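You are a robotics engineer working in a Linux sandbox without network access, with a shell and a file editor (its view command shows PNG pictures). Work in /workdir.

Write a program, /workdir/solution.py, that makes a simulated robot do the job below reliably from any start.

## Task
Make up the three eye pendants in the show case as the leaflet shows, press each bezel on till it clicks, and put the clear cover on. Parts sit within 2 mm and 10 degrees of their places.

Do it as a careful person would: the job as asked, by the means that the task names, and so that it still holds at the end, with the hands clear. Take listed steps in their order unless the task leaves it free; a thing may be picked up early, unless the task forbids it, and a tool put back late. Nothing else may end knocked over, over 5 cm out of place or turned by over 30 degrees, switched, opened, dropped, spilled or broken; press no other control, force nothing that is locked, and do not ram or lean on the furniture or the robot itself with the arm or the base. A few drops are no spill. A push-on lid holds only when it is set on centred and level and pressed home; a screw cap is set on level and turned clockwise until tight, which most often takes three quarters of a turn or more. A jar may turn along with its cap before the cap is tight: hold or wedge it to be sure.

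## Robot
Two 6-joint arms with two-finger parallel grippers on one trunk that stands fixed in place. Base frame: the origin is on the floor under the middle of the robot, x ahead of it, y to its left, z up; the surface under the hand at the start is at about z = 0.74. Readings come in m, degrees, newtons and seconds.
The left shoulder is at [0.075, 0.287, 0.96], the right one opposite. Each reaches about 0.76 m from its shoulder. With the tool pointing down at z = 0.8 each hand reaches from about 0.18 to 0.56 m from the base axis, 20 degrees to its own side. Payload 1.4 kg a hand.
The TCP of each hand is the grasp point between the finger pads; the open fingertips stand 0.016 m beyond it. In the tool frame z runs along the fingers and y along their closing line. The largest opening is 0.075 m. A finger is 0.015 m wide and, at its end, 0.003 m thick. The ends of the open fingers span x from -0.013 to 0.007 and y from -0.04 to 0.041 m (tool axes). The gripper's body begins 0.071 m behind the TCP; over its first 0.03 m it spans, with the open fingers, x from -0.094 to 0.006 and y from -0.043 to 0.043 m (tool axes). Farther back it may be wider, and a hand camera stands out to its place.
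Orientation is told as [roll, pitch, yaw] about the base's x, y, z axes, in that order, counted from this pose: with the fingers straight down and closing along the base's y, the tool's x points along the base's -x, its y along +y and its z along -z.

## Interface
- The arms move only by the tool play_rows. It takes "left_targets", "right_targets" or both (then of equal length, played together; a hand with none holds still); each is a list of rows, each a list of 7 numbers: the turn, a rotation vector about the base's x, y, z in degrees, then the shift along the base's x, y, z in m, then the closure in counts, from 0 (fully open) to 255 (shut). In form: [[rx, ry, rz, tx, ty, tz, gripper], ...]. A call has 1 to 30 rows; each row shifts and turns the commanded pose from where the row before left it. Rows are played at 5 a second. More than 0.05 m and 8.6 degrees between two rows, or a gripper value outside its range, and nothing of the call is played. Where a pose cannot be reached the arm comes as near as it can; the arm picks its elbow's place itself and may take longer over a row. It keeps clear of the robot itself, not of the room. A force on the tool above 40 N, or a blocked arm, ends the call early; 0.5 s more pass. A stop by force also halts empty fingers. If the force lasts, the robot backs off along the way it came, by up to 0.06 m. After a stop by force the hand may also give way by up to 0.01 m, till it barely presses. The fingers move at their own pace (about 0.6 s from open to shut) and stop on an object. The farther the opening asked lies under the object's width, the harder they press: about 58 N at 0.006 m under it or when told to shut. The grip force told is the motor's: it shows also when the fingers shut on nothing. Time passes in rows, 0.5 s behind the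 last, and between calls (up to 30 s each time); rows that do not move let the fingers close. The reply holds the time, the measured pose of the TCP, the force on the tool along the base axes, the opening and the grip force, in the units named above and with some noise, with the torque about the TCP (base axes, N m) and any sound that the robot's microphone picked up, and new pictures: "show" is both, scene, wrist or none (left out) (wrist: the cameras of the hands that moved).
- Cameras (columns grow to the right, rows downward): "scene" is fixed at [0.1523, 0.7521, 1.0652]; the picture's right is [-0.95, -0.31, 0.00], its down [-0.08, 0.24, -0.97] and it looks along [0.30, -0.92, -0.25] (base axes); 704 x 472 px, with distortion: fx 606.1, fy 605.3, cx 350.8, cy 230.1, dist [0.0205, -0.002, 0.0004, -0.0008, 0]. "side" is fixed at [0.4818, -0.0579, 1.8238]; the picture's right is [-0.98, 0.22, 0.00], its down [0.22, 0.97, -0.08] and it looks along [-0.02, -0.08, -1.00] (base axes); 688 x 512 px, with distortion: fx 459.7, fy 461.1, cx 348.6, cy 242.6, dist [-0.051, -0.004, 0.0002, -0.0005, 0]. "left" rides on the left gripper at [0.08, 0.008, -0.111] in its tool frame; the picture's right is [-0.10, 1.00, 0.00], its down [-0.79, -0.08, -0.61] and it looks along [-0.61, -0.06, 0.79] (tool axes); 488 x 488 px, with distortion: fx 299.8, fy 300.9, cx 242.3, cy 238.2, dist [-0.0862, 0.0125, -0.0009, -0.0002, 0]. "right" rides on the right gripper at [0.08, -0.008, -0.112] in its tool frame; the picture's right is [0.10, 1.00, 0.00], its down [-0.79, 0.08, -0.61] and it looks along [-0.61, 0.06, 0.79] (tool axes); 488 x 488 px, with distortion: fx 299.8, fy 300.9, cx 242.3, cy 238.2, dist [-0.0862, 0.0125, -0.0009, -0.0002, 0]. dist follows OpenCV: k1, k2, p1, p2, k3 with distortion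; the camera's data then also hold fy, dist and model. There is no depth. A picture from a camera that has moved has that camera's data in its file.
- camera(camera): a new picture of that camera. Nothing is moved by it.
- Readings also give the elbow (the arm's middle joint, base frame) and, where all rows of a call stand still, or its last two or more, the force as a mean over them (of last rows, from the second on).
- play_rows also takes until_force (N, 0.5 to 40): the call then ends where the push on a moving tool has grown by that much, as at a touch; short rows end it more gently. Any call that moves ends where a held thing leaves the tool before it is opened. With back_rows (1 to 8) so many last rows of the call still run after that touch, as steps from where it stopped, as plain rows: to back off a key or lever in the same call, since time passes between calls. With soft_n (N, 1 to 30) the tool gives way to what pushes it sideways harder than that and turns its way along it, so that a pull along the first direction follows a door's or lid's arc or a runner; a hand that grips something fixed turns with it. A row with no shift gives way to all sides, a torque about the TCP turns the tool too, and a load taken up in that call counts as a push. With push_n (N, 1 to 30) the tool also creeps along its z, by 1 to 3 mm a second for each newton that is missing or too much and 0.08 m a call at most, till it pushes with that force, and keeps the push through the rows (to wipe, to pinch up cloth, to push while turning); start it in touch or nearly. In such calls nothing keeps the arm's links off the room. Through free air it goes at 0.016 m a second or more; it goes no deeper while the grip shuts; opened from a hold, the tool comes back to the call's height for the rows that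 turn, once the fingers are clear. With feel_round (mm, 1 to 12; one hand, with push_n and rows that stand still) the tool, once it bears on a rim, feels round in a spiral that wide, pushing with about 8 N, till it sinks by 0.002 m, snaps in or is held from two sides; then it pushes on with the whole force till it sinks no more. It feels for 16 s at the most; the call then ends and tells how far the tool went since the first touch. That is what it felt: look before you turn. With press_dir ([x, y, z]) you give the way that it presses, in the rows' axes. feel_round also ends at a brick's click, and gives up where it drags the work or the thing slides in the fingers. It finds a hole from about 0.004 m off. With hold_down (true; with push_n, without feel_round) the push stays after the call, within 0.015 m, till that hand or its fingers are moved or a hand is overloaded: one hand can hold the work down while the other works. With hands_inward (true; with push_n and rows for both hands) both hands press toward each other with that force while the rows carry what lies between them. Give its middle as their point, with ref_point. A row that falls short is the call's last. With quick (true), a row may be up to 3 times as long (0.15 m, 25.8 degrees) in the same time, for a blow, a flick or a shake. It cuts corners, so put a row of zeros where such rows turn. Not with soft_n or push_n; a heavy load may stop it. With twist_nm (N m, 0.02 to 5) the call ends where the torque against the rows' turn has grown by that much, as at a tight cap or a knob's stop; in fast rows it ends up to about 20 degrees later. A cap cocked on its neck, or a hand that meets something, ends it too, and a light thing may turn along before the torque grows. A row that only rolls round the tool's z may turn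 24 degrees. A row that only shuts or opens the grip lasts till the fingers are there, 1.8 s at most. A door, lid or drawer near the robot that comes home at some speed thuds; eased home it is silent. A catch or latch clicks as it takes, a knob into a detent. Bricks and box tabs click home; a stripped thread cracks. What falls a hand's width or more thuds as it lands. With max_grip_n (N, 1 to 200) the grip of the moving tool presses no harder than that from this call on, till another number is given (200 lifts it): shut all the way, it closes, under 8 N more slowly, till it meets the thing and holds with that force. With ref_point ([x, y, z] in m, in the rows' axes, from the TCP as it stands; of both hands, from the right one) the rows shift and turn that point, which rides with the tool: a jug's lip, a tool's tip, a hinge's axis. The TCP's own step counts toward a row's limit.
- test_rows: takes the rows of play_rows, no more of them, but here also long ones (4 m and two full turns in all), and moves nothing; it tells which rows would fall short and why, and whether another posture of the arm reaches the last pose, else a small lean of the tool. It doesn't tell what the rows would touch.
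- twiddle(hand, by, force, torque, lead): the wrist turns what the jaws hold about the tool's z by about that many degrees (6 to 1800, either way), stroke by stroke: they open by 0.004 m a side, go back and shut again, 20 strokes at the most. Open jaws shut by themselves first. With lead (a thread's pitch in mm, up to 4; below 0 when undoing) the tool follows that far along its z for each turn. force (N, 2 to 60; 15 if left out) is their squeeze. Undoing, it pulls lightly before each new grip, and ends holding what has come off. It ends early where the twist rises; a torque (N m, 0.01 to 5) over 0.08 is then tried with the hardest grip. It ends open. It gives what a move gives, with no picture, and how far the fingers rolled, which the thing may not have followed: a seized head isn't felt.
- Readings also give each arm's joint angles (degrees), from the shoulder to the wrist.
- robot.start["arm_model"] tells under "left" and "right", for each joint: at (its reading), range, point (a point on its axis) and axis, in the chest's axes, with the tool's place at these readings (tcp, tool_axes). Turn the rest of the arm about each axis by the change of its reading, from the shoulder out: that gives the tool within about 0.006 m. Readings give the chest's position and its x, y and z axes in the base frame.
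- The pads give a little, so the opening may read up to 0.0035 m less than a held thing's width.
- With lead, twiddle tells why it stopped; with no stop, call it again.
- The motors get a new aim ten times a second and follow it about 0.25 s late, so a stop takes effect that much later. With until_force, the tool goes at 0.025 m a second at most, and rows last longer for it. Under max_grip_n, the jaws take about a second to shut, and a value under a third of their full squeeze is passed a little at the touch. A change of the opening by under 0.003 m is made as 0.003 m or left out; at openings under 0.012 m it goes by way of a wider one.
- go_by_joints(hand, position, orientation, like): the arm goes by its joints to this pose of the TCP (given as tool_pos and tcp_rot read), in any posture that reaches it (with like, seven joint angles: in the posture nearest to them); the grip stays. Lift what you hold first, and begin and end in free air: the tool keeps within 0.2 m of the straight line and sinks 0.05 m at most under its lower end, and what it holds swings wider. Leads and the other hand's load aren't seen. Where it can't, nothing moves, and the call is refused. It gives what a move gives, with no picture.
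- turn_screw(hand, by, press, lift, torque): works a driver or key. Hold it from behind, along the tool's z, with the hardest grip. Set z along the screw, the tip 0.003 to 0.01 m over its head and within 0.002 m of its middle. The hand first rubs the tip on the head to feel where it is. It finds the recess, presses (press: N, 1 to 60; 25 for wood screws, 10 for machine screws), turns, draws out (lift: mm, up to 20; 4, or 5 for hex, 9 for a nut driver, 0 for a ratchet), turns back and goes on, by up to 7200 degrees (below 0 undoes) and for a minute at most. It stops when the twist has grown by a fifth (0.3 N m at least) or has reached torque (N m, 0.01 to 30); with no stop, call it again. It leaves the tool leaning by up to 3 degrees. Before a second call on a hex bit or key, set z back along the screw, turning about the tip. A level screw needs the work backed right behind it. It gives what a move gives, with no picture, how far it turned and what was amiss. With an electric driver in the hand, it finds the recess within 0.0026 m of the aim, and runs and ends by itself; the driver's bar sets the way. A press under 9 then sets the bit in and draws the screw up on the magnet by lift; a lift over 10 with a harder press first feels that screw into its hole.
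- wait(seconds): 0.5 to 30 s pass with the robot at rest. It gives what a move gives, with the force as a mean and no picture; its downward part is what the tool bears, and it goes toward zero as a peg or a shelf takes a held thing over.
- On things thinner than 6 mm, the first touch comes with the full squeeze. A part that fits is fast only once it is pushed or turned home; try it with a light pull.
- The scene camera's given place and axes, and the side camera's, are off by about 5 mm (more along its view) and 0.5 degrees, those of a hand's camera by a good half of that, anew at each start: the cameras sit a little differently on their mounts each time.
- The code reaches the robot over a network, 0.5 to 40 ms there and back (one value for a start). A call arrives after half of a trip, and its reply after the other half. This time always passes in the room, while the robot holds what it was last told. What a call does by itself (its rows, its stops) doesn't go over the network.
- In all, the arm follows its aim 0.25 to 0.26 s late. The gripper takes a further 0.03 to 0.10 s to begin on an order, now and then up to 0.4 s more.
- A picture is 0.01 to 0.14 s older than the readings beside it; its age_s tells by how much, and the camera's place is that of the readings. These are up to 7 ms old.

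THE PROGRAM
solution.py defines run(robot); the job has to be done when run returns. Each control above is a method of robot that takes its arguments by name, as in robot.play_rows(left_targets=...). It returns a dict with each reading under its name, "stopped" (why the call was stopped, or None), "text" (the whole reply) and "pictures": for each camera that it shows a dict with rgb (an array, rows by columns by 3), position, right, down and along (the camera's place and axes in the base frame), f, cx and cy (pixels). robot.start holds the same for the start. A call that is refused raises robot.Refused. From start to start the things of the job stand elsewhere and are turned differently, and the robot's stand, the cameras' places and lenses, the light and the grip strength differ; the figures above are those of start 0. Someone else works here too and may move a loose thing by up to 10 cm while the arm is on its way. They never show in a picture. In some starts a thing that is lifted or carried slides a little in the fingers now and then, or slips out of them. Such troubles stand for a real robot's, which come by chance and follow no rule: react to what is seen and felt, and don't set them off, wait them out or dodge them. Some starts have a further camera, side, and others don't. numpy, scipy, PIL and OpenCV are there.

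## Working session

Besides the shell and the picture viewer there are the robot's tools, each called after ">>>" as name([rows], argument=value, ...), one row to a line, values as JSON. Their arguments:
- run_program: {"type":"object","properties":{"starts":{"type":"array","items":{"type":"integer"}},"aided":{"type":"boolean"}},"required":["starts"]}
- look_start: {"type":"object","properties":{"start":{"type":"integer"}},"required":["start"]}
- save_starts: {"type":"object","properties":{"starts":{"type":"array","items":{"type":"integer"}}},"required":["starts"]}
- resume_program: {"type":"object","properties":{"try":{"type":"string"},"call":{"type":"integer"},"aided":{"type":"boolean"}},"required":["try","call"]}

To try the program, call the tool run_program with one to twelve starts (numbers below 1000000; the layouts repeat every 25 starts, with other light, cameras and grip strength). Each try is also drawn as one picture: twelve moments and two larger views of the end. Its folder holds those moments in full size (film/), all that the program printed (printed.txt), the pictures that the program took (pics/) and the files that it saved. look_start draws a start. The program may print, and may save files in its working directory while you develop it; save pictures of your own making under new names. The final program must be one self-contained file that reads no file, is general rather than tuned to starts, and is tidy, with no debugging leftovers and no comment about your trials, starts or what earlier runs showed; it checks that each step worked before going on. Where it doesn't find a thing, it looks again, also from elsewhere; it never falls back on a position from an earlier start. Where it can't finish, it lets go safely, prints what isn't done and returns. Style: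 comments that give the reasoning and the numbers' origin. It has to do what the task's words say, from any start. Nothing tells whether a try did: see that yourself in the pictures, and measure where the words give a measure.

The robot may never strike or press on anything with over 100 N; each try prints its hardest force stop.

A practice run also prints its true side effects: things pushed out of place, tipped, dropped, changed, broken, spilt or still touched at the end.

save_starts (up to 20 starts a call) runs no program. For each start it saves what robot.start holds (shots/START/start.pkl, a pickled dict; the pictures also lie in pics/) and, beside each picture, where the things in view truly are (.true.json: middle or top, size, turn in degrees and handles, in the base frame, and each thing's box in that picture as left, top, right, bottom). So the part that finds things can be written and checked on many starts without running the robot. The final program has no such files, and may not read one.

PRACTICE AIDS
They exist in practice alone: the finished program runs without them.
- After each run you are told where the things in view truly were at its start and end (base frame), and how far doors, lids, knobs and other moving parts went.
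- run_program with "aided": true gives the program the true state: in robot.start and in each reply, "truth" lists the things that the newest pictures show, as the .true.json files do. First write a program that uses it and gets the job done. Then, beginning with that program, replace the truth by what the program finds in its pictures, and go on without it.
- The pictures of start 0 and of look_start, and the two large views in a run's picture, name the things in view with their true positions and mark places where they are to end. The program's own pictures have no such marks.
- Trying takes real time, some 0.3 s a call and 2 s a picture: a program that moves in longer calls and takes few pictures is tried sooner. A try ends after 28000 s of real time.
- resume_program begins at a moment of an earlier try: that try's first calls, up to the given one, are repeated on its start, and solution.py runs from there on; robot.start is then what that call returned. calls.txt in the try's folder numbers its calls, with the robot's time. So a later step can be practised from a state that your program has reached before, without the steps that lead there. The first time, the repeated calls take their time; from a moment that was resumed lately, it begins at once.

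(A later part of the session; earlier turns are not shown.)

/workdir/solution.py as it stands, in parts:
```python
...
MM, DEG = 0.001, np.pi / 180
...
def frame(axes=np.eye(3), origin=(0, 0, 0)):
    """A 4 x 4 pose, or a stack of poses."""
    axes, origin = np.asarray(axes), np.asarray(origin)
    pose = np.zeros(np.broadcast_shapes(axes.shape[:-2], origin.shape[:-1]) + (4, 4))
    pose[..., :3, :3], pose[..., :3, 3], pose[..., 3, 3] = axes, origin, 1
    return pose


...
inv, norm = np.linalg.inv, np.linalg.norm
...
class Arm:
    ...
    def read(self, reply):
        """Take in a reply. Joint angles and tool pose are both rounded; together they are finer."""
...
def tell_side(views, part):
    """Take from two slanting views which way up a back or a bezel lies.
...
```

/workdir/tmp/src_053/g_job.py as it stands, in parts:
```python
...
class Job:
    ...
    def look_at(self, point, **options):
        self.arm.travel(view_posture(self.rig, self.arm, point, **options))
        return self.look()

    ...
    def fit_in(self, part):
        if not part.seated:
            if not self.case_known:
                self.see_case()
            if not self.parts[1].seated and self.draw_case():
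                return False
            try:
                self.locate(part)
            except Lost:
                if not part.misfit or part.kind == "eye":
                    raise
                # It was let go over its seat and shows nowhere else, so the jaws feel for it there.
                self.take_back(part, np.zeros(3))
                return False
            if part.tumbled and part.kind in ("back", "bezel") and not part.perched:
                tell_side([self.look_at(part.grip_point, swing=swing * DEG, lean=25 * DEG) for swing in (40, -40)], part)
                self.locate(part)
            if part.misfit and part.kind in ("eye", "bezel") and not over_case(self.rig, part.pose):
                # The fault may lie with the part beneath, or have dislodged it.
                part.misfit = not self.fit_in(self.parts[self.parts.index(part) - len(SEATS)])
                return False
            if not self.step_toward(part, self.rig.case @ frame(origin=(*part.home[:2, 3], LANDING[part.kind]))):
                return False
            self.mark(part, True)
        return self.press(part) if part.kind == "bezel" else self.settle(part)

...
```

```bash
cd /workdir && python - <<'E'
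p='src/g_job.py'
s=open(p).read()
a="""                tell_side([self.look_at(part.grip_point, swing=swing * DEG, lean=25 * DEG) for swing in (40, -40)], part)
"""
b="""                looks = [self.look_at(part.grip_point, swing=swing * DEG, lean=25 * DEG) for swing in (40, -40)]
                tell_side(looks, part)
"""
assert s.count(a)==1
open(p,'w').write(s.replace(a,b))
E
python build.py final && python -W ignore lint.py; diff tmp/final_053.py solution.py; sed -n 2050,2078p solution.py; cp solution.py tmp/final_054.py
```

```text
2204 lines; long: [] dbg: []
unused arg floor_shift part
unused def run
undefined []
2075c2075,2076
<                 tell_side([self.look_at(part.grip_point, swing=swing * DEG, lean=25 * DEG) for swing in (40, -40)], part)
---
>                 looks = [self.look_at(part.grip_point, swing=swing * DEG, lean=25 * DEG) for swing in (40, -40)]
>                 tell_side(looks, part)
        return spot is None

    def lay_flat(self, part):
        """An eye that lies on something may hide or pin another part, so it is set aside first."""
        self.locate(part)
        if part.perched:
            self.step_toward(part, None)
            return False
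        return True

    def fit_in(self, part):
        if not part.seated:
            if not self.case_known:
                self.see_case()
            if not self.parts[1].seated and self.draw_case():
                return False
            try:
                self.locate(part)
            except Lost:
                if not part.misfit or part.kind == "eye":
                    raise
                # It was let go over its seat and shows nowhere else, so the jaws feel for it there.
                self.take_back(part, np.zeros(3))
                return False
            if part.tumbled and part.kind in ("back", "bezel") and not part.perched:
                looks = [self.look_at(part.grip_point, swing=swing * DEG, lean=25 * DEG) for swing in (40, -40)]
                tell_side(looks, part)
                self.locate(part)
            if part.misfit and part.kind in ("eye", "bezel") and not over_case(self.rig, part.pose):
```

>>> run_program(starts=[277,278,279,280,281,282,283,284,285,286,287,288], aided=false)

```text
start 277: the program ran to its end; ended at 957 s after 609 calls; force stops 0; side effects: none; picture: runs/054_start277/film.png
truly, at the start (base frame, m): show case middle [0.627, 0.059, 0.755], turned -107.0 degrees; locket back middle [0.466, 0.002, 0.744], turned -161.0 degrees; locket eye middle [0.433, 0.071, 0.746], turned 10.0 degrees; locket back middle [0.54, -0.092, 0.744], turned 77.0 degrees; locket eye middle [0.472, 0.426, 0.746], turned 115.0 degrees; locket back middle [0.478, -0.356, 0.744], turned -146.0 degrees; locket eye middle [0.459, 0.214, 0.746], turned 144.0 degrees; case cover middle [0.628, 0.287, 0.766], turned -102.0 degrees; snap bezel middle [0.414, -0.114, 0.745], turned -105.0 degrees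; snap bezel middle [0.688, -0.268, 0.745], turned 62.0 degrees; snap bezel middle [0.371, -0.196, 0.745], turned -12.0 degrees; drying board middle [0.518, 0.324, 0.747], turned -92.0 degrees; clay horn middle [0.5, 0.53, 0.76], turned -90.0 degrees; clay horn middle [0.558, 0.53, 0.76], turned -90.0 degrees
truly, at the end (base frame, m): show case middle [0.627, 0.058, 0.755], turned -107.0 degrees; locket back middle [0.645, 0.111, 0.77], turned -106.0 degrees; locket eye middle [0.641, 0.112, 0.778], turned 22.0 degrees; locket back middle [0.629, 0.057, 0.77], turned -104.0 degrees; locket eye middle [0.625, 0.059, 0.778], turned 42.0 degrees; locket back middle [0.613, 0.004, 0.77], turned -106.0 degrees; locket eye middle [0.608, 0.005, 0.778], turned 125.0 degrees; case cover middle [0.628, 0.058, 0.784], turned -106.0 degrees; snap bezel middle [0.641, 0.112, 0.776], turned -75.0 degrees; snap bezel middle [0.625, 0.059, 0.776], turned 58.0 degrees; snap bezel middle [0.609, 0.005, 0.776], turned -22.0 degrees; drying board middle [0.518, 0.324, 0.747], turned -92.0 degrees; clay horn middle [0.5, 0.53, 0.76], turned -90.0 degrees; clay horn middle [0.558, 0.53, 0.76], turned -90.0 degrees; clay horn middle [0.616, 0.53, 0.76], turned -90.0 degrees
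Trying again, because a finger has landed on something beside the silver back.
Trying again, because the blue eye does not come down in its place.
Trying again, because the silver bezel does not come down in its place.
Trying again, because the black bezel has slid in the jaws.
The three pendants are made up and the cover is on.

start 278: the program ran to its end; ended at 625 s after 395 calls; force stops 0; side effects: none; picture: runs/054_start278/film.png
truly, at the start (base frame, m): show case middle [0.549, 0.036, 0.755], turned -90.0 degrees; locket back middle [0.567, -0.302, 0.744], turned -87.0 degrees; locket eye middle [0.448, 0.017, 0.746], turned -106.0 degrees; locket back middle [0.648, -0.292, 0.744], turned -100.0 degrees; locket eye middle [0.413, 0.224, 0.746], turned -12.0 degrees; locket back middle [0.507, -0.121, 0.744], turned 158.0 degrees; locket eye middle [0.439, 0.352, 0.746], turned -114.0 degrees; case cover middle [0.696, 0.094, 0.766], turned -80.0 degrees; snap bezel middle [0.462, -0.202, 0.745], turned 153.0 degrees; snap bezel middle [0.564, -0.215, 0.745], turned 47.0 degrees; snap bezel middle [0.477, -0.29, 0.745], turned 56.0 degrees; drying board middle [0.51, 0.235, 0.747], turned -90.0 degrees; clay horn middle [0.5, 0.48, 0.76], turned -90.0 degrees; clay horn middle [0.558, 0.48, 0.76], turned -90.0 degrees; clay horn middle [0.616, 0.48, 0.76], turned -90.0 degrees
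truly, at the end (base frame, m): show case middle [0.549, 0.036, 0.755], turned -90.0 degrees; locket back middle [0.551, 0.092, 0.77], turned -90.0 degrees; locket eye middle [0.547, 0.092, 0.778], turned -98.0 degrees; locket back middle [0.551, 0.035, 0.77], turned -94.0 degrees; locket eye middle [0.547, 0.035, 0.778], turned -32.0 degrees; locket back middle [0.551, -0.02, 0.77], turned -90.0 degrees; locket eye middle [0.547, -0.02, 0.778], turned -154.0 degrees; case cover middle [0.549, 0.036, 0.784], turned -90.0 degrees; snap bezel middle [0.547, 0.092, 0.776], turned -177.0 degrees; snap bezel middle [0.547, 0.036, 0.776], turned 67.0 degrees; snap bezel middle [0.547, -0.02, 0.776], turned 86.0 degrees; clay horn middle [0.5, 0.48, 0.76], turned -90.0 degrees; drying board middle [0.51, 0.235, 0.747], turned -90.0 degrees; clay horn middle [0.558, 0.48, 0.76], turned -90.0 degrees; dragon eye middle [0.5, 0.605, 0.75], turned -65.0 degrees; clay horn middle [0.616, 0.48, 0.76], turned -90.0 degrees
The three pendants are made up and the cover is on.

start 279: the program ran to its end; ended at 950 s after 618 calls; force stops 0; side effects: none; picture: runs/054_start279/film.png
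truly, at the start (base frame, m): show case middle [0.597, 0.033, 0.755], turned -112.0 degrees; locket back middle [0.37, -0.084, 0.744], turned 176.0 degrees; locket eye middle [0.359, 0.243, 0.751], turned 53.0 degrees; locket back middle [0.631, -0.173, 0.744], turned -16.0 degrees; locket eye middle [0.402, 0.046, 0.746], turned -1.0 degrees; locket back middle [0.428, -0.006, 0.744], turned -56.0 degrees; locket eye middle [0.645, 0.28, 0.746], turned 129.0 degrees; case cover middle [0.637, 0.412, 0.766], turned -147.0 degrees; snap bezel middle [0.432, -0.28, 0.745], turned 105.0 degrees; snap bezel middle [0.525, -0.176, 0.745], turned 3.0 degrees; snap bezel middle [0.563, -0.292, 0.745], turned 175.0 degrees; drying board middle [0.436, 0.299, 0.747], turned -122.0 degrees; clay horn middle [0.45, 0.53, 0.76], turned -90.0 degrees; clay horn middle [0.508, 0.53, 0.76], turned -90.0 degrees
truly, at the end (base frame, m): show case middle [0.597, 0.033, 0.755], turned -113.0 degrees; locket back middle [0.621, 0.084, 0.77], turned -113.0 degrees; locket eye middle [0.616, 0.085, 0.778], turned 41.0 degrees; locket back middle [0.599, 0.032, 0.77], turned -114.0 degrees; locket eye middle [0.595, 0.033, 0.778], turned 7.0 degrees; locket back middle [0.578, -0.019, 0.77], turned -112.0 degrees; locket eye middle [0.573, -0.018, 0.778], turned 105.0 degrees; case cover middle [0.598, 0.033, 0.784], turned -113.0 degrees; snap bezel middle [0.616, 0.085, 0.776], turned 174.0 degrees; snap bezel middle [0.595, 0.034, 0.776], turned -26.0 degrees; snap bezel middle [0.573, -0.017, 0.776], turned -159.0 degrees; drying board middle [0.436, 0.299, 0.747], turned -122.0 degrees; clay horn middle [0.45, 0.53, 0.76], turned -90.0 degrees; clay horn middle [0.508, 0.53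, 0.76], turned -90.0 degrees; clay horn middle [0.566, 0.53, 0.76], turned -90.0 degrees; dragon eye middle [0.45, 0.655, 0.75], turned -65.0 degrees
Trying again, because the silver bezel is not where it was.
Trying again, because the cover does not come down in its place.
The three pendants are made up and the cover is on.

start 280: the program ran to its end; ended at 724 s after 468 calls; force stops 0; side effects: none; picture: runs/054_start280/film.png
truly, at the start (base frame, m): show case middle [0.439, 0.063, 0.755], turned -21.0 degrees; locket back middle [0.515, -0.251, 0.744], turned 160.0 degrees; locket eye middle [0.507, 0.306, 0.756], turned -63.0 degrees; locket back middle [0.558, -0.118, 0.744], turned -101.0 degrees; locket eye middle [0.477, 0.22, 0.754], turned -125.0 degrees; locket back middle [0.637, 0.099, 0.744], turned 93.0 degrees; locket eye middle [0.401, 0.266, 0.746], turned -101.0 degrees; case cover middle [0.614, 0.357, 0.766], turned -64.0 degrees; snap bezel middle [0.655, -0.108, 0.745], turned 116.0 degrees; snap bezel middle [0.412, -0.081, 0.745], turned -20.0 degrees; snap bezel middle [0.649, 0.022, 0.745], turned -113.0 degrees; drying board middle [0.487, 0.299, 0.747], turned -80.0 degrees; clay horn middle [0.45, 0.53, 0.76], turned -90.0 degrees; clay horn middle [0.508, 0.53, 0.76], turned -90.0 degrees; clay horn middle [0.566, 0.53, 0.76], turned -90.0 degrees
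truly, at the end (base frame, m): show case middle [0.439, 0.063, 0.755], turned -21.0 degrees; locket back middle [0.388, 0.086, 0.77], turned -21.0 degrees; locket eye middle [0.387, 0.082, 0.778], turned -101.0 degrees; locket back middle [0.441, 0.065, 0.77], turned -23.0 degrees; locket eye middle [0.439, 0.06, 0.778], turned -178.0 degrees; locket back middle [0.493, 0.044, 0.77], turned -22.0 degrees; locket eye middle [0.491, 0.04, 0.778], turned -130.0 degrees; case cover middle [0.44, 0.064, 0.784], turned -22.0 degrees; snap bezel middle [0.387, 0.081, 0.776], turned 146.0 degrees; snap bezel middle [0.439, 0.06, 0.776], turned 0.0 degrees; snap bezel middle [0.491, 0.04, 0.776], turned -71.0 degrees; drying board middle [0.483, 0.298, 0.747], turned -80.0 degrees; clay horn middle [0.45, 0.53, 0.76], turned -90.0 degrees; clay horn middle [0.508, 0.53, 0.76], turned -90.0 degrees; clay horn middle [0.566, 0.53, 0.76], turned -90.0 degrees; dragon eye middle [0.45, 0.655, 0.75], turned -65.0 degrees
The three pendants are made up and the cover is on.

start 281: the program ran to its end; ended at 835 s after 543 calls; force stops 0; side effects: none; picture: runs/054_start281/film.png
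truly, at the start (base frame, m): show case middle [0.546, -0.123, 0.755], turned 34.0 degrees; locket back middle [0.593, -0.256, 0.744], turned 93.0 degrees; locket eye middle [0.4, 0.105, 0.746], turned 176.0 degrees; locket back middle [0.337, -0.43, 0.744], turned -168.0 degrees; locket eye middle [0.393, 0.212, 0.746], turned -58.0 degrees; locket back middle [0.378, -0.035, 0.744], turned -149.0 degrees; locket eye middle [0.414, 0.268, 0.746], turned 0.0 degrees; case cover middle [0.579, 0.082, 0.766], turned 123.0 degrees; snap bezel middle [0.422, -0.361, 0.745], turned 150.0 degrees; snap bezel middle [0.381, -0.134, 0.745], turned 126.0 degrees; snap bezel middle [0.572, -0.368, 0.745], turned 99.0 degrees; drying board middle [0.46, 0.185, 0.747], turned -90.0 degrees; clay horn middle [0.45, 0.43, 0.76], turned -90.0 degrees; clay horn middle [0.508, 0.43, 0.76], turned -90.0 degrees
truly, at the end (base frame, m): show case middle [0.546, -0.123, 0.755], turned 34.0 degrees; locket back middle [0.5, -0.152, 0.77], turned 31.0 degrees; locket eye middle [0.502, -0.157, 0.778], turned 153.0 degrees; locket back middle [0.546, -0.121, 0.77], turned 33.0 degrees; locket eye middle [0.548, -0.125, 0.778], turned -109.0 degrees; locket back middle [0.593, -0.09, 0.77], turned 34.0 degrees; locket eye middle [0.595, -0.094, 0.778], turned -68.0 degrees; case cover middle [0.547, -0.122, 0.784], turned 34.0 degrees; snap bezel middle [0.502, -0.156, 0.776], turned -179.0 degrees; snap bezel middle [0.549, -0.125, 0.776], turned 116.0 degrees; snap bezel middle [0.595, -0.094, 0.776], turned 129.0 degrees; clay horn middle [0.45, 0.43, 0.76], turned -90.0 degrees; clay horn middle [0.508, 0.43, 0.76], turned -90.0 degrees; drying board middle [0.46, 0.185, 0.747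], turned -90.0 degrees; dragon eye middle [0.45, 0.555, 0.75], turned -65.0 degrees; clay horn middle [0.566, 0.43, 0.76], turned -90.0 degrees
The three pendants are made up and the cover is on.

start 282: the program ran to its end; ended at 727 s after 473 calls; force stops 0; side effects: none; picture: runs/054_start282/film.png
truly, at the start (base frame, m): show case middle [0.553, -0.105, 0.755], turned -98.0 degrees; locket back middle [0.603, -0.27, 0.744], turned 118.0 degrees; locket eye middle [0.591, 0.053, 0.746], turned 68.0 degrees; locket back middle [0.39, -0.383, 0.744], turned -75.0 degrees; locket eye middle [0.425, 0.2, 0.752], turned -138.0 degrees; locket back middle [0.479, -0.291, 0.744], turned -46.0 degrees; locket eye middle [0.369, 0.12, 0.746], turned -77.0 degrees; case cover middle [0.63, 0.312, 0.766], turned 165.0 degrees; snap bezel middle [0.313, -0.049, 0.745], turned 77.0 degrees; snap bezel middle [0.297, -0.21, 0.745], turned 98.0 degrees; snap bezel middle [0.394, -0.115, 0.745], turned 42.0 degrees; drying board middle [0.435, 0.254, 0.747], turned -67.0 degrees; clay horn middle [0.45, 0.48, 0.76], turned -90.0 degrees; leaflet middle [0.759, -0.011, 0.873], turned -91.0 degrees
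truly, at the end (base frame, m): show case middle [0.553, -0.106, 0.755], turned -98.0 degrees; locket back middle [0.563, -0.051, 0.77], turned -97.0 degrees; locket eye middle [0.558, -0.051, 0.778], turned 57.0 degrees; locket back middle [0.555, -0.107, 0.77], turned -98.0 degrees; locket eye middle [0.551, -0.105, 0.778], turned 121.0 degrees; locket back middle [0.547, -0.162, 0.77], turned -99.0 degrees; locket eye middle [0.543, -0.161, 0.778], turned -110.0 degrees; case cover middle [0.553, -0.106, 0.784], turned 82.0 degrees; snap bezel middle [0.559, -0.05, 0.776], turned 57.0 degrees; snap bezel middle [0.551, -0.106, 0.776], turned 79.0 degrees; snap bezel middle [0.543, -0.161, 0.776], turned 32.0 degrees; drying board middle [0.436, 0.253, 0.747], turned -67.0 degrees; clay horn middle [0.45, 0.48, 0.76], turned -90.0 degrees; clay horn middle [0.508, 0.48, 0.76], turned -90.0 degrees; clay horn middle [0.566, 0.48, 0.76], turned -90.0 degrees; dragon eye middle [0.45, 0.605, 0.75], turned -65.0 degrees
The three pendants are made up and the cover is on.

start 283: the program ran to its end; ended at 696 s after 450 calls; force stops 0; side effects: none; picture: runs/054_start283/film.png
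truly, at the start (base frame, m): show case middle [0.484, -0.046, 0.755], turned 93.0 degrees; locket back middle [0.312, -0.043, 0.744], turned -142.0 degrees; locket eye middle [0.445, 0.275, 0.761], turned -77.0 degrees; locket back middle [0.606, -0.057, 0.744], turned -121.0 degrees; locket eye middle [0.41, 0.096, 0.746], turned -16.0 degrees; locket back middle [0.588, -0.401, 0.744], turned -36.0 degrees; locket eye middle [0.446, 0.191, 0.75], turned -112.0 degrees; case cover middle [0.639, 0.238, 0.766], turned -22.0 degrees; snap bezel middle [0.426, -0.354, 0.745], turned 74.0 degrees; snap bezel middle [0.606, -0.17, 0.745], turned 7.0 degrees; snap bezel middle [0.476, -0.264, 0.745], turned -113.0 degrees; drying board middle [0.42, 0.223, 0.747], turned -117.0 degrees; clay horn middle [0.45, 0.43, 0.76], turned -90.0 degrees; clay horn middle [0.508, 0.43, 0.76], turned -90.0 degrees
truly, at the end (base frame, m): show case middle [0.484, -0.046, 0.755], turned 93.0 degrees; locket back middle [0.486, -0.102, 0.77], turned 95.0 degrees; locket eye middle [0.491, -0.101, 0.778], turned -121.0 degrees; locket back middle [0.483, -0.046, 0.77], turned 94.0 degrees; locket eye middle [0.487, -0.045, 0.778], turned -40.0 degrees; locket back middle [0.479, 0.01, 0.77], turned 92.0 degrees; locket eye middle [0.484, 0.01, 0.778], turned -114.0 degrees; case cover middle [0.484, -0.046, 0.784], turned -87.0 degrees; snap bezel middle [0.491, -0.101, 0.776], turned 114.0 degrees; snap bezel middle [0.487, -0.046, 0.776], turned 34.0 degrees; snap bezel middle [0.484, 0.011, 0.776], turned -74.0 degrees; clay horn middle [0.45, 0.43, 0.76], turned -90.0 degrees; drying board middle [0.42, 0.223, 0.747], turned -117.0 degrees; clay horn middle [0.508, 0.43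, 0.76], turned -90.0 degrees; dragon eye middle [0.45, 0.555, 0.75], turned -65.0 degrees; clay horn middle [0.566, 0.43, 0.76], turned -90.0 degrees
The three pendants are made up and the cover is on.

start 284: the program ran to its end; ended at 644 s after 417 calls; force stops 0; side effects: none; picture: runs/054_start284/film.png
truly, at the start (base frame, m): show case middle [0.377, 0.059, 0.755], turned 103.0 degrees; locket back middle [0.452, -0.114, 0.744], turned 102.0 degrees; locket eye middle [0.372, 0.327, 0.746], turned 29.0 degrees; locket back middle [0.499, -0.23, 0.744], turned 13.0 degrees; locket eye middle [0.381, 0.233, 0.746], turned -146.0 degrees; locket back middle [0.524, -0.013, 0.744], turned -49.0 degrees; locket eye middle [0.529, 0.147, 0.746], turned -50.0 degrees; case cover middle [0.676, 0.368, 0.766], turned 122.0 degrees; snap bezel middle [0.566, -0.189, 0.745], turned 78.0 degrees; snap bezel middle [0.264, -0.02, 0.745], turned 137.0 degrees; snap bezel middle [0.502, -0.347, 0.745], turned -146.0 degrees; drying board middle [0.46, 0.285, 0.747], turned -90.0 degrees; clay horn middle [0.45, 0.53, 0.76], turned -90.0 degrees; clay horn middle [0.508, 0.53, 0.76], turned -90.0 degrees; clay horn middle [0.566, 0.53, 0.76], turned -90.0 degrees
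truly, at the end (base frame, m): show case middle [0.38, 0.058, 0.755], turned 103.0 degrees; locket back middle [0.392, 0.004, 0.77], turned 104.0 degrees; locket eye middle [0.397, 0.005, 0.778], turned -10.0 degrees; locket back middle [0.379, 0.058, 0.77], turned 99.0 degrees; locket eye middle [0.384, 0.059, 0.778], turned -176.0 degrees; locket back middle [0.366, 0.113, 0.77], turned 102.0 degrees; locket eye middle [0.37, 0.114, 0.778], turned -61.0 degrees; case cover middle [0.381, 0.058, 0.784], turned 103.0 degrees; snap bezel middle [0.396, 0.005, 0.776], turned 108.0 degrees; snap bezel middle [0.383, 0.059, 0.776], turned 157.0 degrees; snap bezel middle [0.37, 0.114, 0.776], turned -86.0 degrees; drying board middle [0.46, 0.285, 0.747], turned -90.0 degrees; clay horn middle [0.45, 0.53, 0.76], turned -90.0 degrees; clay horn middle [0.508, 0.53, 0.76], turned -90.0 degrees; clay horn middle [0.566, 0.53, 0.76], turned -90.0 degrees; dragon eye middle [0.45, 0.655, 0.75], turned -65.0 degrees
Trying again, because the black back is not where it was.
The three pendants are made up and the cover is on.

start 285: the program ran to its end; ended at 815 s after 490 calls; force stops 0; side effects: none; picture: runs/054_start285/film.png
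truly, at the start (base frame, m): show case middle [0.417, 0.065, 0.755], turned -174.0 degrees; locket back middle [0.581, -0.066, 0.744], turned 22.0 degrees; locket eye middle [0.511, -0.081, 0.746], turned -8.0 degrees; locket back middle [0.457, -0.238, 0.744], turned 43.0 degrees; locket eye middle [0.434, 0.245, 0.746], turned -93.0 degrees; locket back middle [0.604, 0.072, 0.744], turned -152.0 degrees; locket eye middle [0.516, 0.309, 0.759], turned 137.0 degrees; case cover middle [0.649, 0.266, 0.766], turned 86.0 degrees; snap bezel middle [0.493, -0.154, 0.745], turned -49.0 degrees; snap bezel middle [0.702, -0.073, 0.745], turned -56.0 degrees; snap bezel middle [0.786, -0.314, 0.745], turned 175.0 degrees; clay horn middle [0.5, 0.48, 0.76], turned -90.0 degrees; dragon eye middle [0.5, 0.605, 0.75], turned -65.0 degrees; clay horn middle [0.558, 0.48, 0.76], turned -90.0 degrees; drying board middle [0.511, 0.242, 0.747], turned -104.0 degrees; clay eyelid middle [0.583, 0.583, 0.757], turned -94.0 degrees
truly, at the end (base frame, m): show case middle [0.417, 0.065, 0.755], turned -174.0 degrees; locket back middle [0.474, 0.07, 0.77], turned -173.0 degrees; locket eye middle [0.473, 0.074, 0.778], turned 3.0 degrees; locket back middle [0.418, 0.064, 0.77], turned -174.0 degrees; locket eye middle [0.418, 0.069, 0.778], turned -123.0 degrees; locket back middle [0.362, 0.059, 0.77], turned -177.0 degrees; locket eye middle [0.361, 0.063, 0.778], turned 139.0 degrees; case cover middle [0.418, 0.066, 0.784], turned 6.0 degrees; snap bezel middle [0.473, 0.074, 0.776], turned -29.0 degrees; snap bezel middle [0.417, 0.069, 0.776], turned -31.0 degrees; snap bezel middle [0.361, 0.063, 0.776], turned -141.0 degrees; clay horn middle [0.5, 0.48, 0.76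], turned -90.0 degrees; drying board middle [0.511, 0.242, 0.747], turned -104.0 degrees; clay horn middle [0.558, 0.48, 0.76], turned -90.0 degrees; dragon eye middle [0.5, 0.605, 0.75], turned -65.0 degrees; clay horn middle [0.616, 0.48, 0.76], turned -90.0 degrees
The three pendants are made up and the cover is on.

start 286: the program ran to its end; ended at 853 s after 550 calls; force stops 0; side effects: none; picture: runs/054_start286/film.png
truly, at the start (base frame, m): show case middle [0.315, 0.063, 0.755], turned -94.0 degrees; locket back middle [0.581, -0.046, 0.744], turned -17.0 degrees; locket eye middle [0.519, 0.145, 0.751], turned -127.0 degrees; locket back middle [0.507, 0.029, 0.744], turned -81.0 degrees; locket eye middle [0.653, 0.038, 0.746], turned 91.0 degrees; locket back middle [0.551, -0.199, 0.744], turned -143.0 degrees; locket eye middle [0.455, 0.304, 0.757], turned -54.0 degrees; case cover middle [0.602, 0.201, 0.766], turned -88.0 degrees; snap bezel middle [0.444, -0.234, 0.745], turned 20.0 degrees; snap bezel middle [0.434, 0.066, 0.745], turned 65.0 degrees; snap bezel middle [0.521, -0.308, 0.745], turned -170.0 degrees; drying board middle [0.471, 0.226, 0.747], turned -70.0 degrees; clay horn middle [0.5, 0.48, 0.76], turned -90.0 degrees
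truly, at the end (base frame, m): show case middle [0.316, 0.063, 0.755], turned -94.0 degrees; locket back middle [0.322, 0.119, 0.77], turned -94.0 degrees; locket eye middle [0.317, 0.12, 0.778], turned -95.0 degrees; locket back middle [0.318, 0.064, 0.77], turned -94.0 degrees; locket eye middle [0.314, 0.063, 0.778], turned 89.0 degrees; locket back middle [0.314, 0.008, 0.77], turned -90.0 degrees; locket eye middle [0.31, 0.008, 0.778], turned -35.0 degrees; case cover middle [0.317, 0.063, 0.784], turned -94.0 degrees; snap bezel middle [0.317, 0.12, 0.776], turned 70.0 degrees; snap bezel middle [0.313, 0.064, 0.776], turned 74.0 degrees; snap bezel middle [0.309, 0.008, 0.776], turned -109.0 degrees; drying board middle [0.474, 0.225, 0.747], turned -68.0 degrees; clay horn middle [0.5, 0.48, 0.76], turned -90.0 degrees; clay horn middle [0.558, 0.48, 0.76], turned -90.0 degrees; dragon eye middle [0.5, 0.605, 0.75], turned -65.0 degrees; clay horn middle [0.616, 0.48, 0.76], turned -90.0 degrees
Trying again, because the blue eye does not come down in its place.
Trying again, because a finger has landed on something beside the silver bezel.
The three pendants are made up and the cover is on.

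start 287: the program ran to its end; ended at 675 s after 425 calls; force stops 0; side effects: none; picture: runs/054_start287/film.png
truly, at the start (base frame, m): show case middle [0.506, 0.008, 0.755], turned 11.0 degrees; locket back middle [0.476, -0.406, 0.744], turned 162.0 degrees; locket eye middle [0.56, 0.114, 0.746], turned -157.0 degrees; locket back middle [0.515, -0.279, 0.744], turned 180.0 degrees; locket eye middle [0.468, 0.304, 0.746], turned 75.0 degrees; locket back middle [0.381, -0.342, 0.744], turned -118.0 degrees; locket eye middle [0.372, 0.114, 0.746], turned -68.0 degrees; case cover middle [0.606, 0.277, 0.766], turned -83.0 degrees; snap bezel middle [0.558, -0.109, 0.745], turned -36.0 degrees; snap bezel middle [0.425, -0.238, 0.745], turned -174.0 degrees; snap bezel middle [0.556, -0.2, 0.745], turned -30.0 degrees; drying board middle [0.46, 0.185, 0.747], turned -90.0 degrees; clay horn middle [0.45, 0.43, 0.76], turned -90.0 degrees; clay horn middle [0.508, 0.43, 0.76], turned -90.0 degrees
truly, at the end (base frame, m): show case middle [0.506, 0.009, 0.755], turned 11.0 degrees; locket back middle [0.451, 0.0, 0.77], turned 14.0 degrees; locket eye middle [0.452, -0.005, 0.778], turned -168.0 degrees; locket back middle [0.506, 0.01, 0.77], turned 9.0 degrees; locket eye middle [0.507, 0.006, 0.778], turned 43.0 degrees; locket back middle [0.561, 0.021, 0.77], turned 14.0 degrees; locket eye middle [0.562, 0.017, 0.778], turned -68.0 degrees; case cover middle [0.506, 0.008, 0.784], turned -169.0 degrees; snap bezel middle [0.452, -0.005, 0.776], turned -15.0 degrees; snap bezel middle [0.507, 0.006, 0.776], turned -158.0 degrees; snap bezel middle [0.562, 0.017, 0.776], turned -9.0 degrees; clay horn middle [0.45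, 0.43, 0.76], turned -90.0 degrees; clay horn middle [0.508, 0.43, 0.76], turned -90.0 degrees; drying board middle [0.46, 0.185, 0.747], turned -90.0 degrees; dragon eye middle [0.45, 0.555, 0.75], turned -65.0 degrees; clay horn middle [0.566, 0.43, 0.76], turned -90.0 degrees
The three pendants are made up and the cover is on.

start 288: the program ran to its end; ended at 662 s after 420 calls; force stops 0; side effects: none; picture: runs/054_start288/film.png
truly, at the start (base frame, m): show case middle [0.471, -0.042, 0.755], turned 178.0 degrees; locket back middle [0.629, -0.209, 0.744], turned -42.0 degrees; locket eye middle [0.424, 0.118, 0.746], turned 63.0 degrees; locket back middle [0.419, -0.331, 0.744], turned -77.0 degrees; locket eye middle [0.507, 0.07, 0.746], turned -136.0 degrees; locket back middle [0.626, 0.09, 0.744], turned -127.0 degrees; locket eye middle [0.629, 0.015, 0.746], turned 102.0 degrees; case cover middle [0.657, 0.231, 0.766], turned 83.0 degrees; snap bezel middle [0.448, -0.251, 0.745], turned 180.0 degrees; snap bezel middle [0.69, -0.028, 0.745], turned -1.0 degrees; snap bezel middle [0.383, -0.157, 0.745], turned -32.0 degrees; drying board middle [0.51, 0.235, 0.747], turned -90.0 degrees
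truly, at the end (base frame, m): show case middle [0.471, -0.042, 0.755], turned 178.0 degrees; locket back middle [0.528, -0.045, 0.77], turned 176.0 degrees; locket eye middle [0.528, -0.04, 0.778], turned 50.0 degrees; locket back middle [0.472, -0.043, 0.77], turned 179.0 degrees; locket eye middle [0.472, -0.039, 0.778], turned -142.0 degrees; locket back middle [0.416, -0.042, 0.77], turned 179.0 degrees; locket eye middle [0.416, -0.037, 0.778], turned 90.0 degrees; case cover middle [0.472, -0.042, 0.784], turned -1.0 degrees; snap bezel middle [0.528, -0.04, 0.776], turned -161.0 degrees; snap bezel middle [0.472, -0.039, 0.776], turned -7.0 degrees; snap bezel middle [0.416, -0.037, 0.776], turned -13.0 degrees; clay horn middle [0.5, 0.48, 0.76], turned -90.0 degrees; drying board middle [0.51, 0.235, 0.747], turned -90.0 degrees; clay horn middle [0.558, 0.48, 0.76], turned -90.0 degrees; clay horn middle [0.616, 0.48, 0.76], turned -90.0 degrees
The three pendants are made up and the cover is on.
```

```bash
cd /workdir && cmp solution.py tmp/final_054.py && cmp solution.py runs/054_start288/solution.py && echo "solution.py is the tested build"
cat > t105.py <<'E'
"End poses of run 054 (mm, degrees, as reported) in the case's frame."
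import numpy as np
# case; backs; eyes; bezels; cover
R={
277:((627,58,-107),[(645,111,-106),(629,57,-104),(613,4,-106)],[(641,112),(625,59),(608,5)],[(641,112),(625,59),(609,5)],(628,58,-106)),
278:((549,36,-90),[(551,92,-90),(551,35,-94),(551,-20,-90)],[(547,92),(547,35),(547,-20)],[(547,92),(547,36),(547,-20)],(549,36,-90)),
279:((597,33,-113),[(621,84,-113),(599,32,-114),(578,-19,-112)],[(616,85),(595,33),(573,-18)],[(616,85),(595,34),(573,-17)],(598,33,-113)),
280:((439,63,-21),[(388,86,-21),(441,65,-23),(493,44,-22)],[(387,82),(439,60),(491,40)],[(387,81),(439,60),(491,40)],(440,64,-22)),
281:((546,-123,34),[(500,-152,31),(546,-121,33),(593,-90,34)],[(502,-157),(548,-125),(595,-94)],[(502,-156),(549,-125),(595,-94)],(547,-122,34)),
282:((553,-106,-98),[(563,-51,-97),(555,-107,-98),(547,-162,-99)],[(558,-51),(551,-105),(543,-161)],[(559,-50),(551,-106),(543,-161)],(553,-106,82)),
283:((484,-46,93),[(486,-102,95),(483,-46,94),(479,10,92)],[(491,-101),(487,-45),(484,10)],[(491,-101),(487,-46),(484,11)],(484,-46,-87)),
284:((380,58,103),[(392,4,104),(379,58,99),(366,113,102)],[(397,5),(384,59),(370,114)],[(396,5),(383,59),(370,114)],(381,58,103)),
285:((417,65,-174),[(474,70,-173),(418,64,-174),(362,59,-177)],[(473,74),(418,69),(361,63)],[(473,74),(417,69),(361,63)],(418,66,6)),
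286:((316,63,-94),[(322,119,-94),(318,64,-94),(314,8,-90)],[(317,120),(314,63),(310,8)],[(317,120),(313,64),(309,8)],(317,63,-94)),
287:((506,9,11),[(451,0,14),(506,10,9),(561,21,14)],[(452,-5),(507,6),(562,17)],[(452,-5),(507,6),(562,17)],(506,8,-169)),
288:((471,-42,178),[(528,-45,176),(472,-43,179),(416,-42,179)],[(528,-40),(472,-39),(416,-37)],[(528,-40),(472,-39),(416,-37)],(472,-42,-1))}
w=lambda a,p=360:(a+p/2)%p-p/2
def loc(c,p):
    a=np.radians(c[2]); d=np.array(p[:2],float)-c[:2]
    return np.array([d@[np.cos(a),np.sin(a)],d@[-np.sin(a),np.cos(a)]])
L={s:np.array([loc(r[0],p) for p in r[1]+r[2]+r[3]+[r[4]]]) for s,r in R.items()}
mean=np.mean(list(L.values()),0); print('mean places in case frame',mean.round(1).tolist())
# seats 56 mm apart on the case's long axis; the offset across it is taken from the mean per kind
home=np.array([[x,mean[3*k:3*k+3,1].mean()] for k in range(3) for x in(-56,0,56)]+[[0,0]])
for s,r in R.items():
    e=np.linalg.norm(L[s]-home,axis=1)
    print(s,'worst mm: backs %.1f eyes %.1f bezels %.1f cover %.1f'%(e[:3].max(),e[3:6].max(),e[6:9].max(),e[9]),
      '| worst deg: backs %d cover %d'%(max(abs(w(b[2]-r[0][2])) for b in r[1]),abs(w(r[4][2]-r[0][2],180))))
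E
python t105.py; for s in 277 279 284 286; do echo "== $s"; cat runs/054_start$s/printed.txt; done; echo '--- thuds / things leaving the tool, in the call lists:'; grep -ciE "thud|left the tool|leaves the tool" runs/054_*/calls.txt; head -3 runs/054_start277/calls.txt | cut -c1-200
```

```text
solution.py is the tested build
mean places in case frame [[-56.0, 1.7], [0.2, 1.6], [56.0, 1.7], [-55.8, -3.1], [0.1, -2.7], [56.1, -2.7], [-55.8, -2.9], [0.1, -2.8], [56.1, -2.8], [-0.1, 0.1]]
277 worst mm: backs 0.8 eyes 0.7 bezels 1.1 cover 1.0 | worst deg: backs 3 cover 1
278 worst mm: backs 1.1 eyes 1.3 bezels 0.8 cover 0.0 | worst deg: backs 4 cover 0
279 worst mm: backs 1.4 eyes 1.3 bezels 0.7 cover 1.0 | worst deg: backs 1 cover 0
280 worst mm: backs 1.5 eyes 2.1 bezels 1.4 cover 1.4 | worst deg: backs 2 cover 1
281 worst mm: backs 1.6 eyes 1.0 bezels 1.5 cover 1.4 | worst deg: backs 3 cover 0
282 worst mm: backs 0.8 eyes 1.0 bezels 1.0 cover 0.0 | worst deg: backs 1 cover 0
283 worst mm: backs 0.7 eyes 1.4 bezels 1.5 cover 0.0 | worst deg: backs 2 cover 0
284 worst mm: backs 1.4 eyes 1.9 bezels 1.1 cover 1.0 | worst deg: backs 4 cover 0
285 worst mm: backs 1.6 eyes 1.7 bezels 1.2 cover 1.4 | worst deg: backs 3 cover 0
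286 worst mm: backs 1.2 eyes 1.0 bezels 0.9 cover 1.0 | worst deg: backs 4 cover 0
287 worst mm: backs 0.7 eyes 0.7 bezels 0.7 cover 1.0 | worst deg: backs 3 cover 0
288 worst mm: backs 1.3 eyes 1.4 bezels 1.5 cover 1.0 | worst deg: backs 2 cover 1
== 277
Trying again, because a finger has landed on something beside the silver back.
Trying again, because the blue eye does not come down in its place.
Trying again, because the silver bezel does not come down in its place.
Trying again, because the black bezel has slid in the jaws.
The three pendants are made up and the cover is on.
== 279
Trying again, because the silver bezel is not where it was.
Trying again, because the cover does not come down in its place.
The three pendants are made up and the cover is on.
== 284
Trying again, because the black back is not where it was.
The three pendants are made up and the cover is on.
== 286
Trying again, because the blue eye does not come down in its place.
Trying again, because a finger has landed on something beside the silver bezel.
The three pendants are made up and the cover is on.
--- thuds / things leaving the tool, in the call lists:
runs/054_start277/calls.txt:0
runs/054_start278/calls.txt:0
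runs/054_start279/calls.txt:0
runs/054_start280/calls.txt:0
runs/054_start281/calls.txt:0
runs/054_start282/calls.txt:0
runs/054_start283/calls.txt:0
runs/054_start284/calls.txt:0
runs/054_start285/calls.txt:0
runs/054_start286/calls.txt:0
runs/054_start287/calls.txt:0
runs/054_start288/calls.txt:0
1 2.2 s play_rows
2 4.7 s play_rows
3 5.4 s play_rows
```

View /workdir/runs/054_start277/film.png

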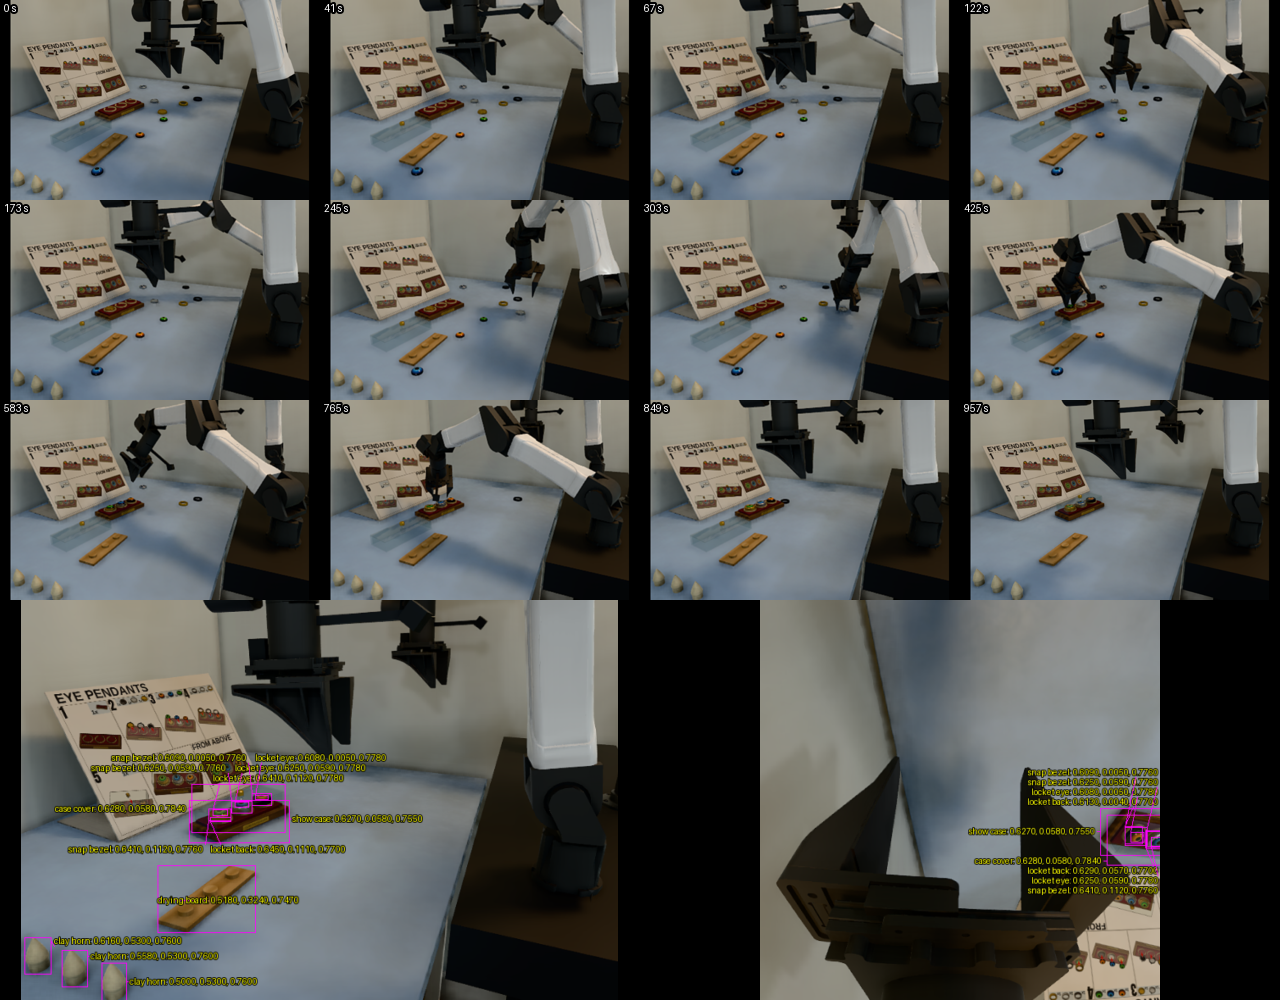

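```bash
cd /workdir && ls shots | tr '\n' ' '; echo; f=$(ls shots/5/pics/*scene*.true.json shots/5/*scene*.true.json 2>/dev/null | head -1); echo $f; head -c 700 $f; echo; ls runs/054_start280/film | tail -5; ls runs/054_start280/pics | grep -c true
python - <<'E'
import numpy as np
# Range of the eye's offset that the rounding (0.5 mm, 0.5 degrees) allows, start 280, first seat.
g=np.random.default_rng(0); n=400000
u=lambda *v: np.array(v,float)+g.uniform(-.5,.5,(n,len(v)))
c=u(439,63); a=np.radians(u(-21)[:,0]); e=u(387,82); b=u(387,81)
def off(p,y):
    d=p-c; return np.hypot(d[:,0]*np.cos(a)+d[:,1]*np.sin(a)+56, -d[:,0]*np.sin(a)+d[:,1]*np.cos(a)-y)
o=off(e,-2.8); print('eye alone: %.1f to %.1f mm'%(o.min(),o.max()))
o=off(b,-2.8); print('its bezel: %.1f to %.1f mm'%(o.min(),o.max()))
E
```

```text
0 1 10 1006 101 11 12 13 14 15 16 17 18 19 2 20 2017 21 212 22 23 24 25 26 27 28 29 3 30 30018 31 32 323 33 34 35 36 37 38 39 4 40009 434 5 500010 54 545 6 600021 65 7 700022 77 8 800023 88 9 90 95 999999 
shots/5/pics/000_scene.true.json
{"time_s": 0.0, "things": [{"name": "show case", "centre": [0.439, 0.063, 0.755], "size": [0.192, 0.086, 0.03], "yaw": -21.0, "tilt": 0, "foot_top_z": [0.74, 0.77], "box": [330, 278, 461, 340]}, {"name": "locket back", "centre": [0.515, -0.251, 0.744], "size": [0.039, 0.048, 0.009], "yaw": 160.0, "tilt": 0, "foot_top_z": [0.74, 0.749], "box": [419, 248, 440, 257]}, {"name": "locket eye", "centre": [0.507, 0.306, 0.756], "size": [0.03, 0.03, 0.012], "yaw": -63.0, "tilt": 26, "foot_top_z": [0.743, 0.77], "box": [237, 349, 262, 366]}, {"name": "locket back", "centre": [0.558, -0.118, 0.744], "size": [0.039, 0.048, 0.009], "yaw": -101.0, "tilt": 0, "foot_top_z": [0.74, 0.749], "box": [368, 262, 
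07_281s.png
08_348s.png
09_485s.png
10_604s.png
11_724s.png
0
eye alone: 0.3 to 3.7 mm
its bezel: 0.2 to 3.1 mm
```

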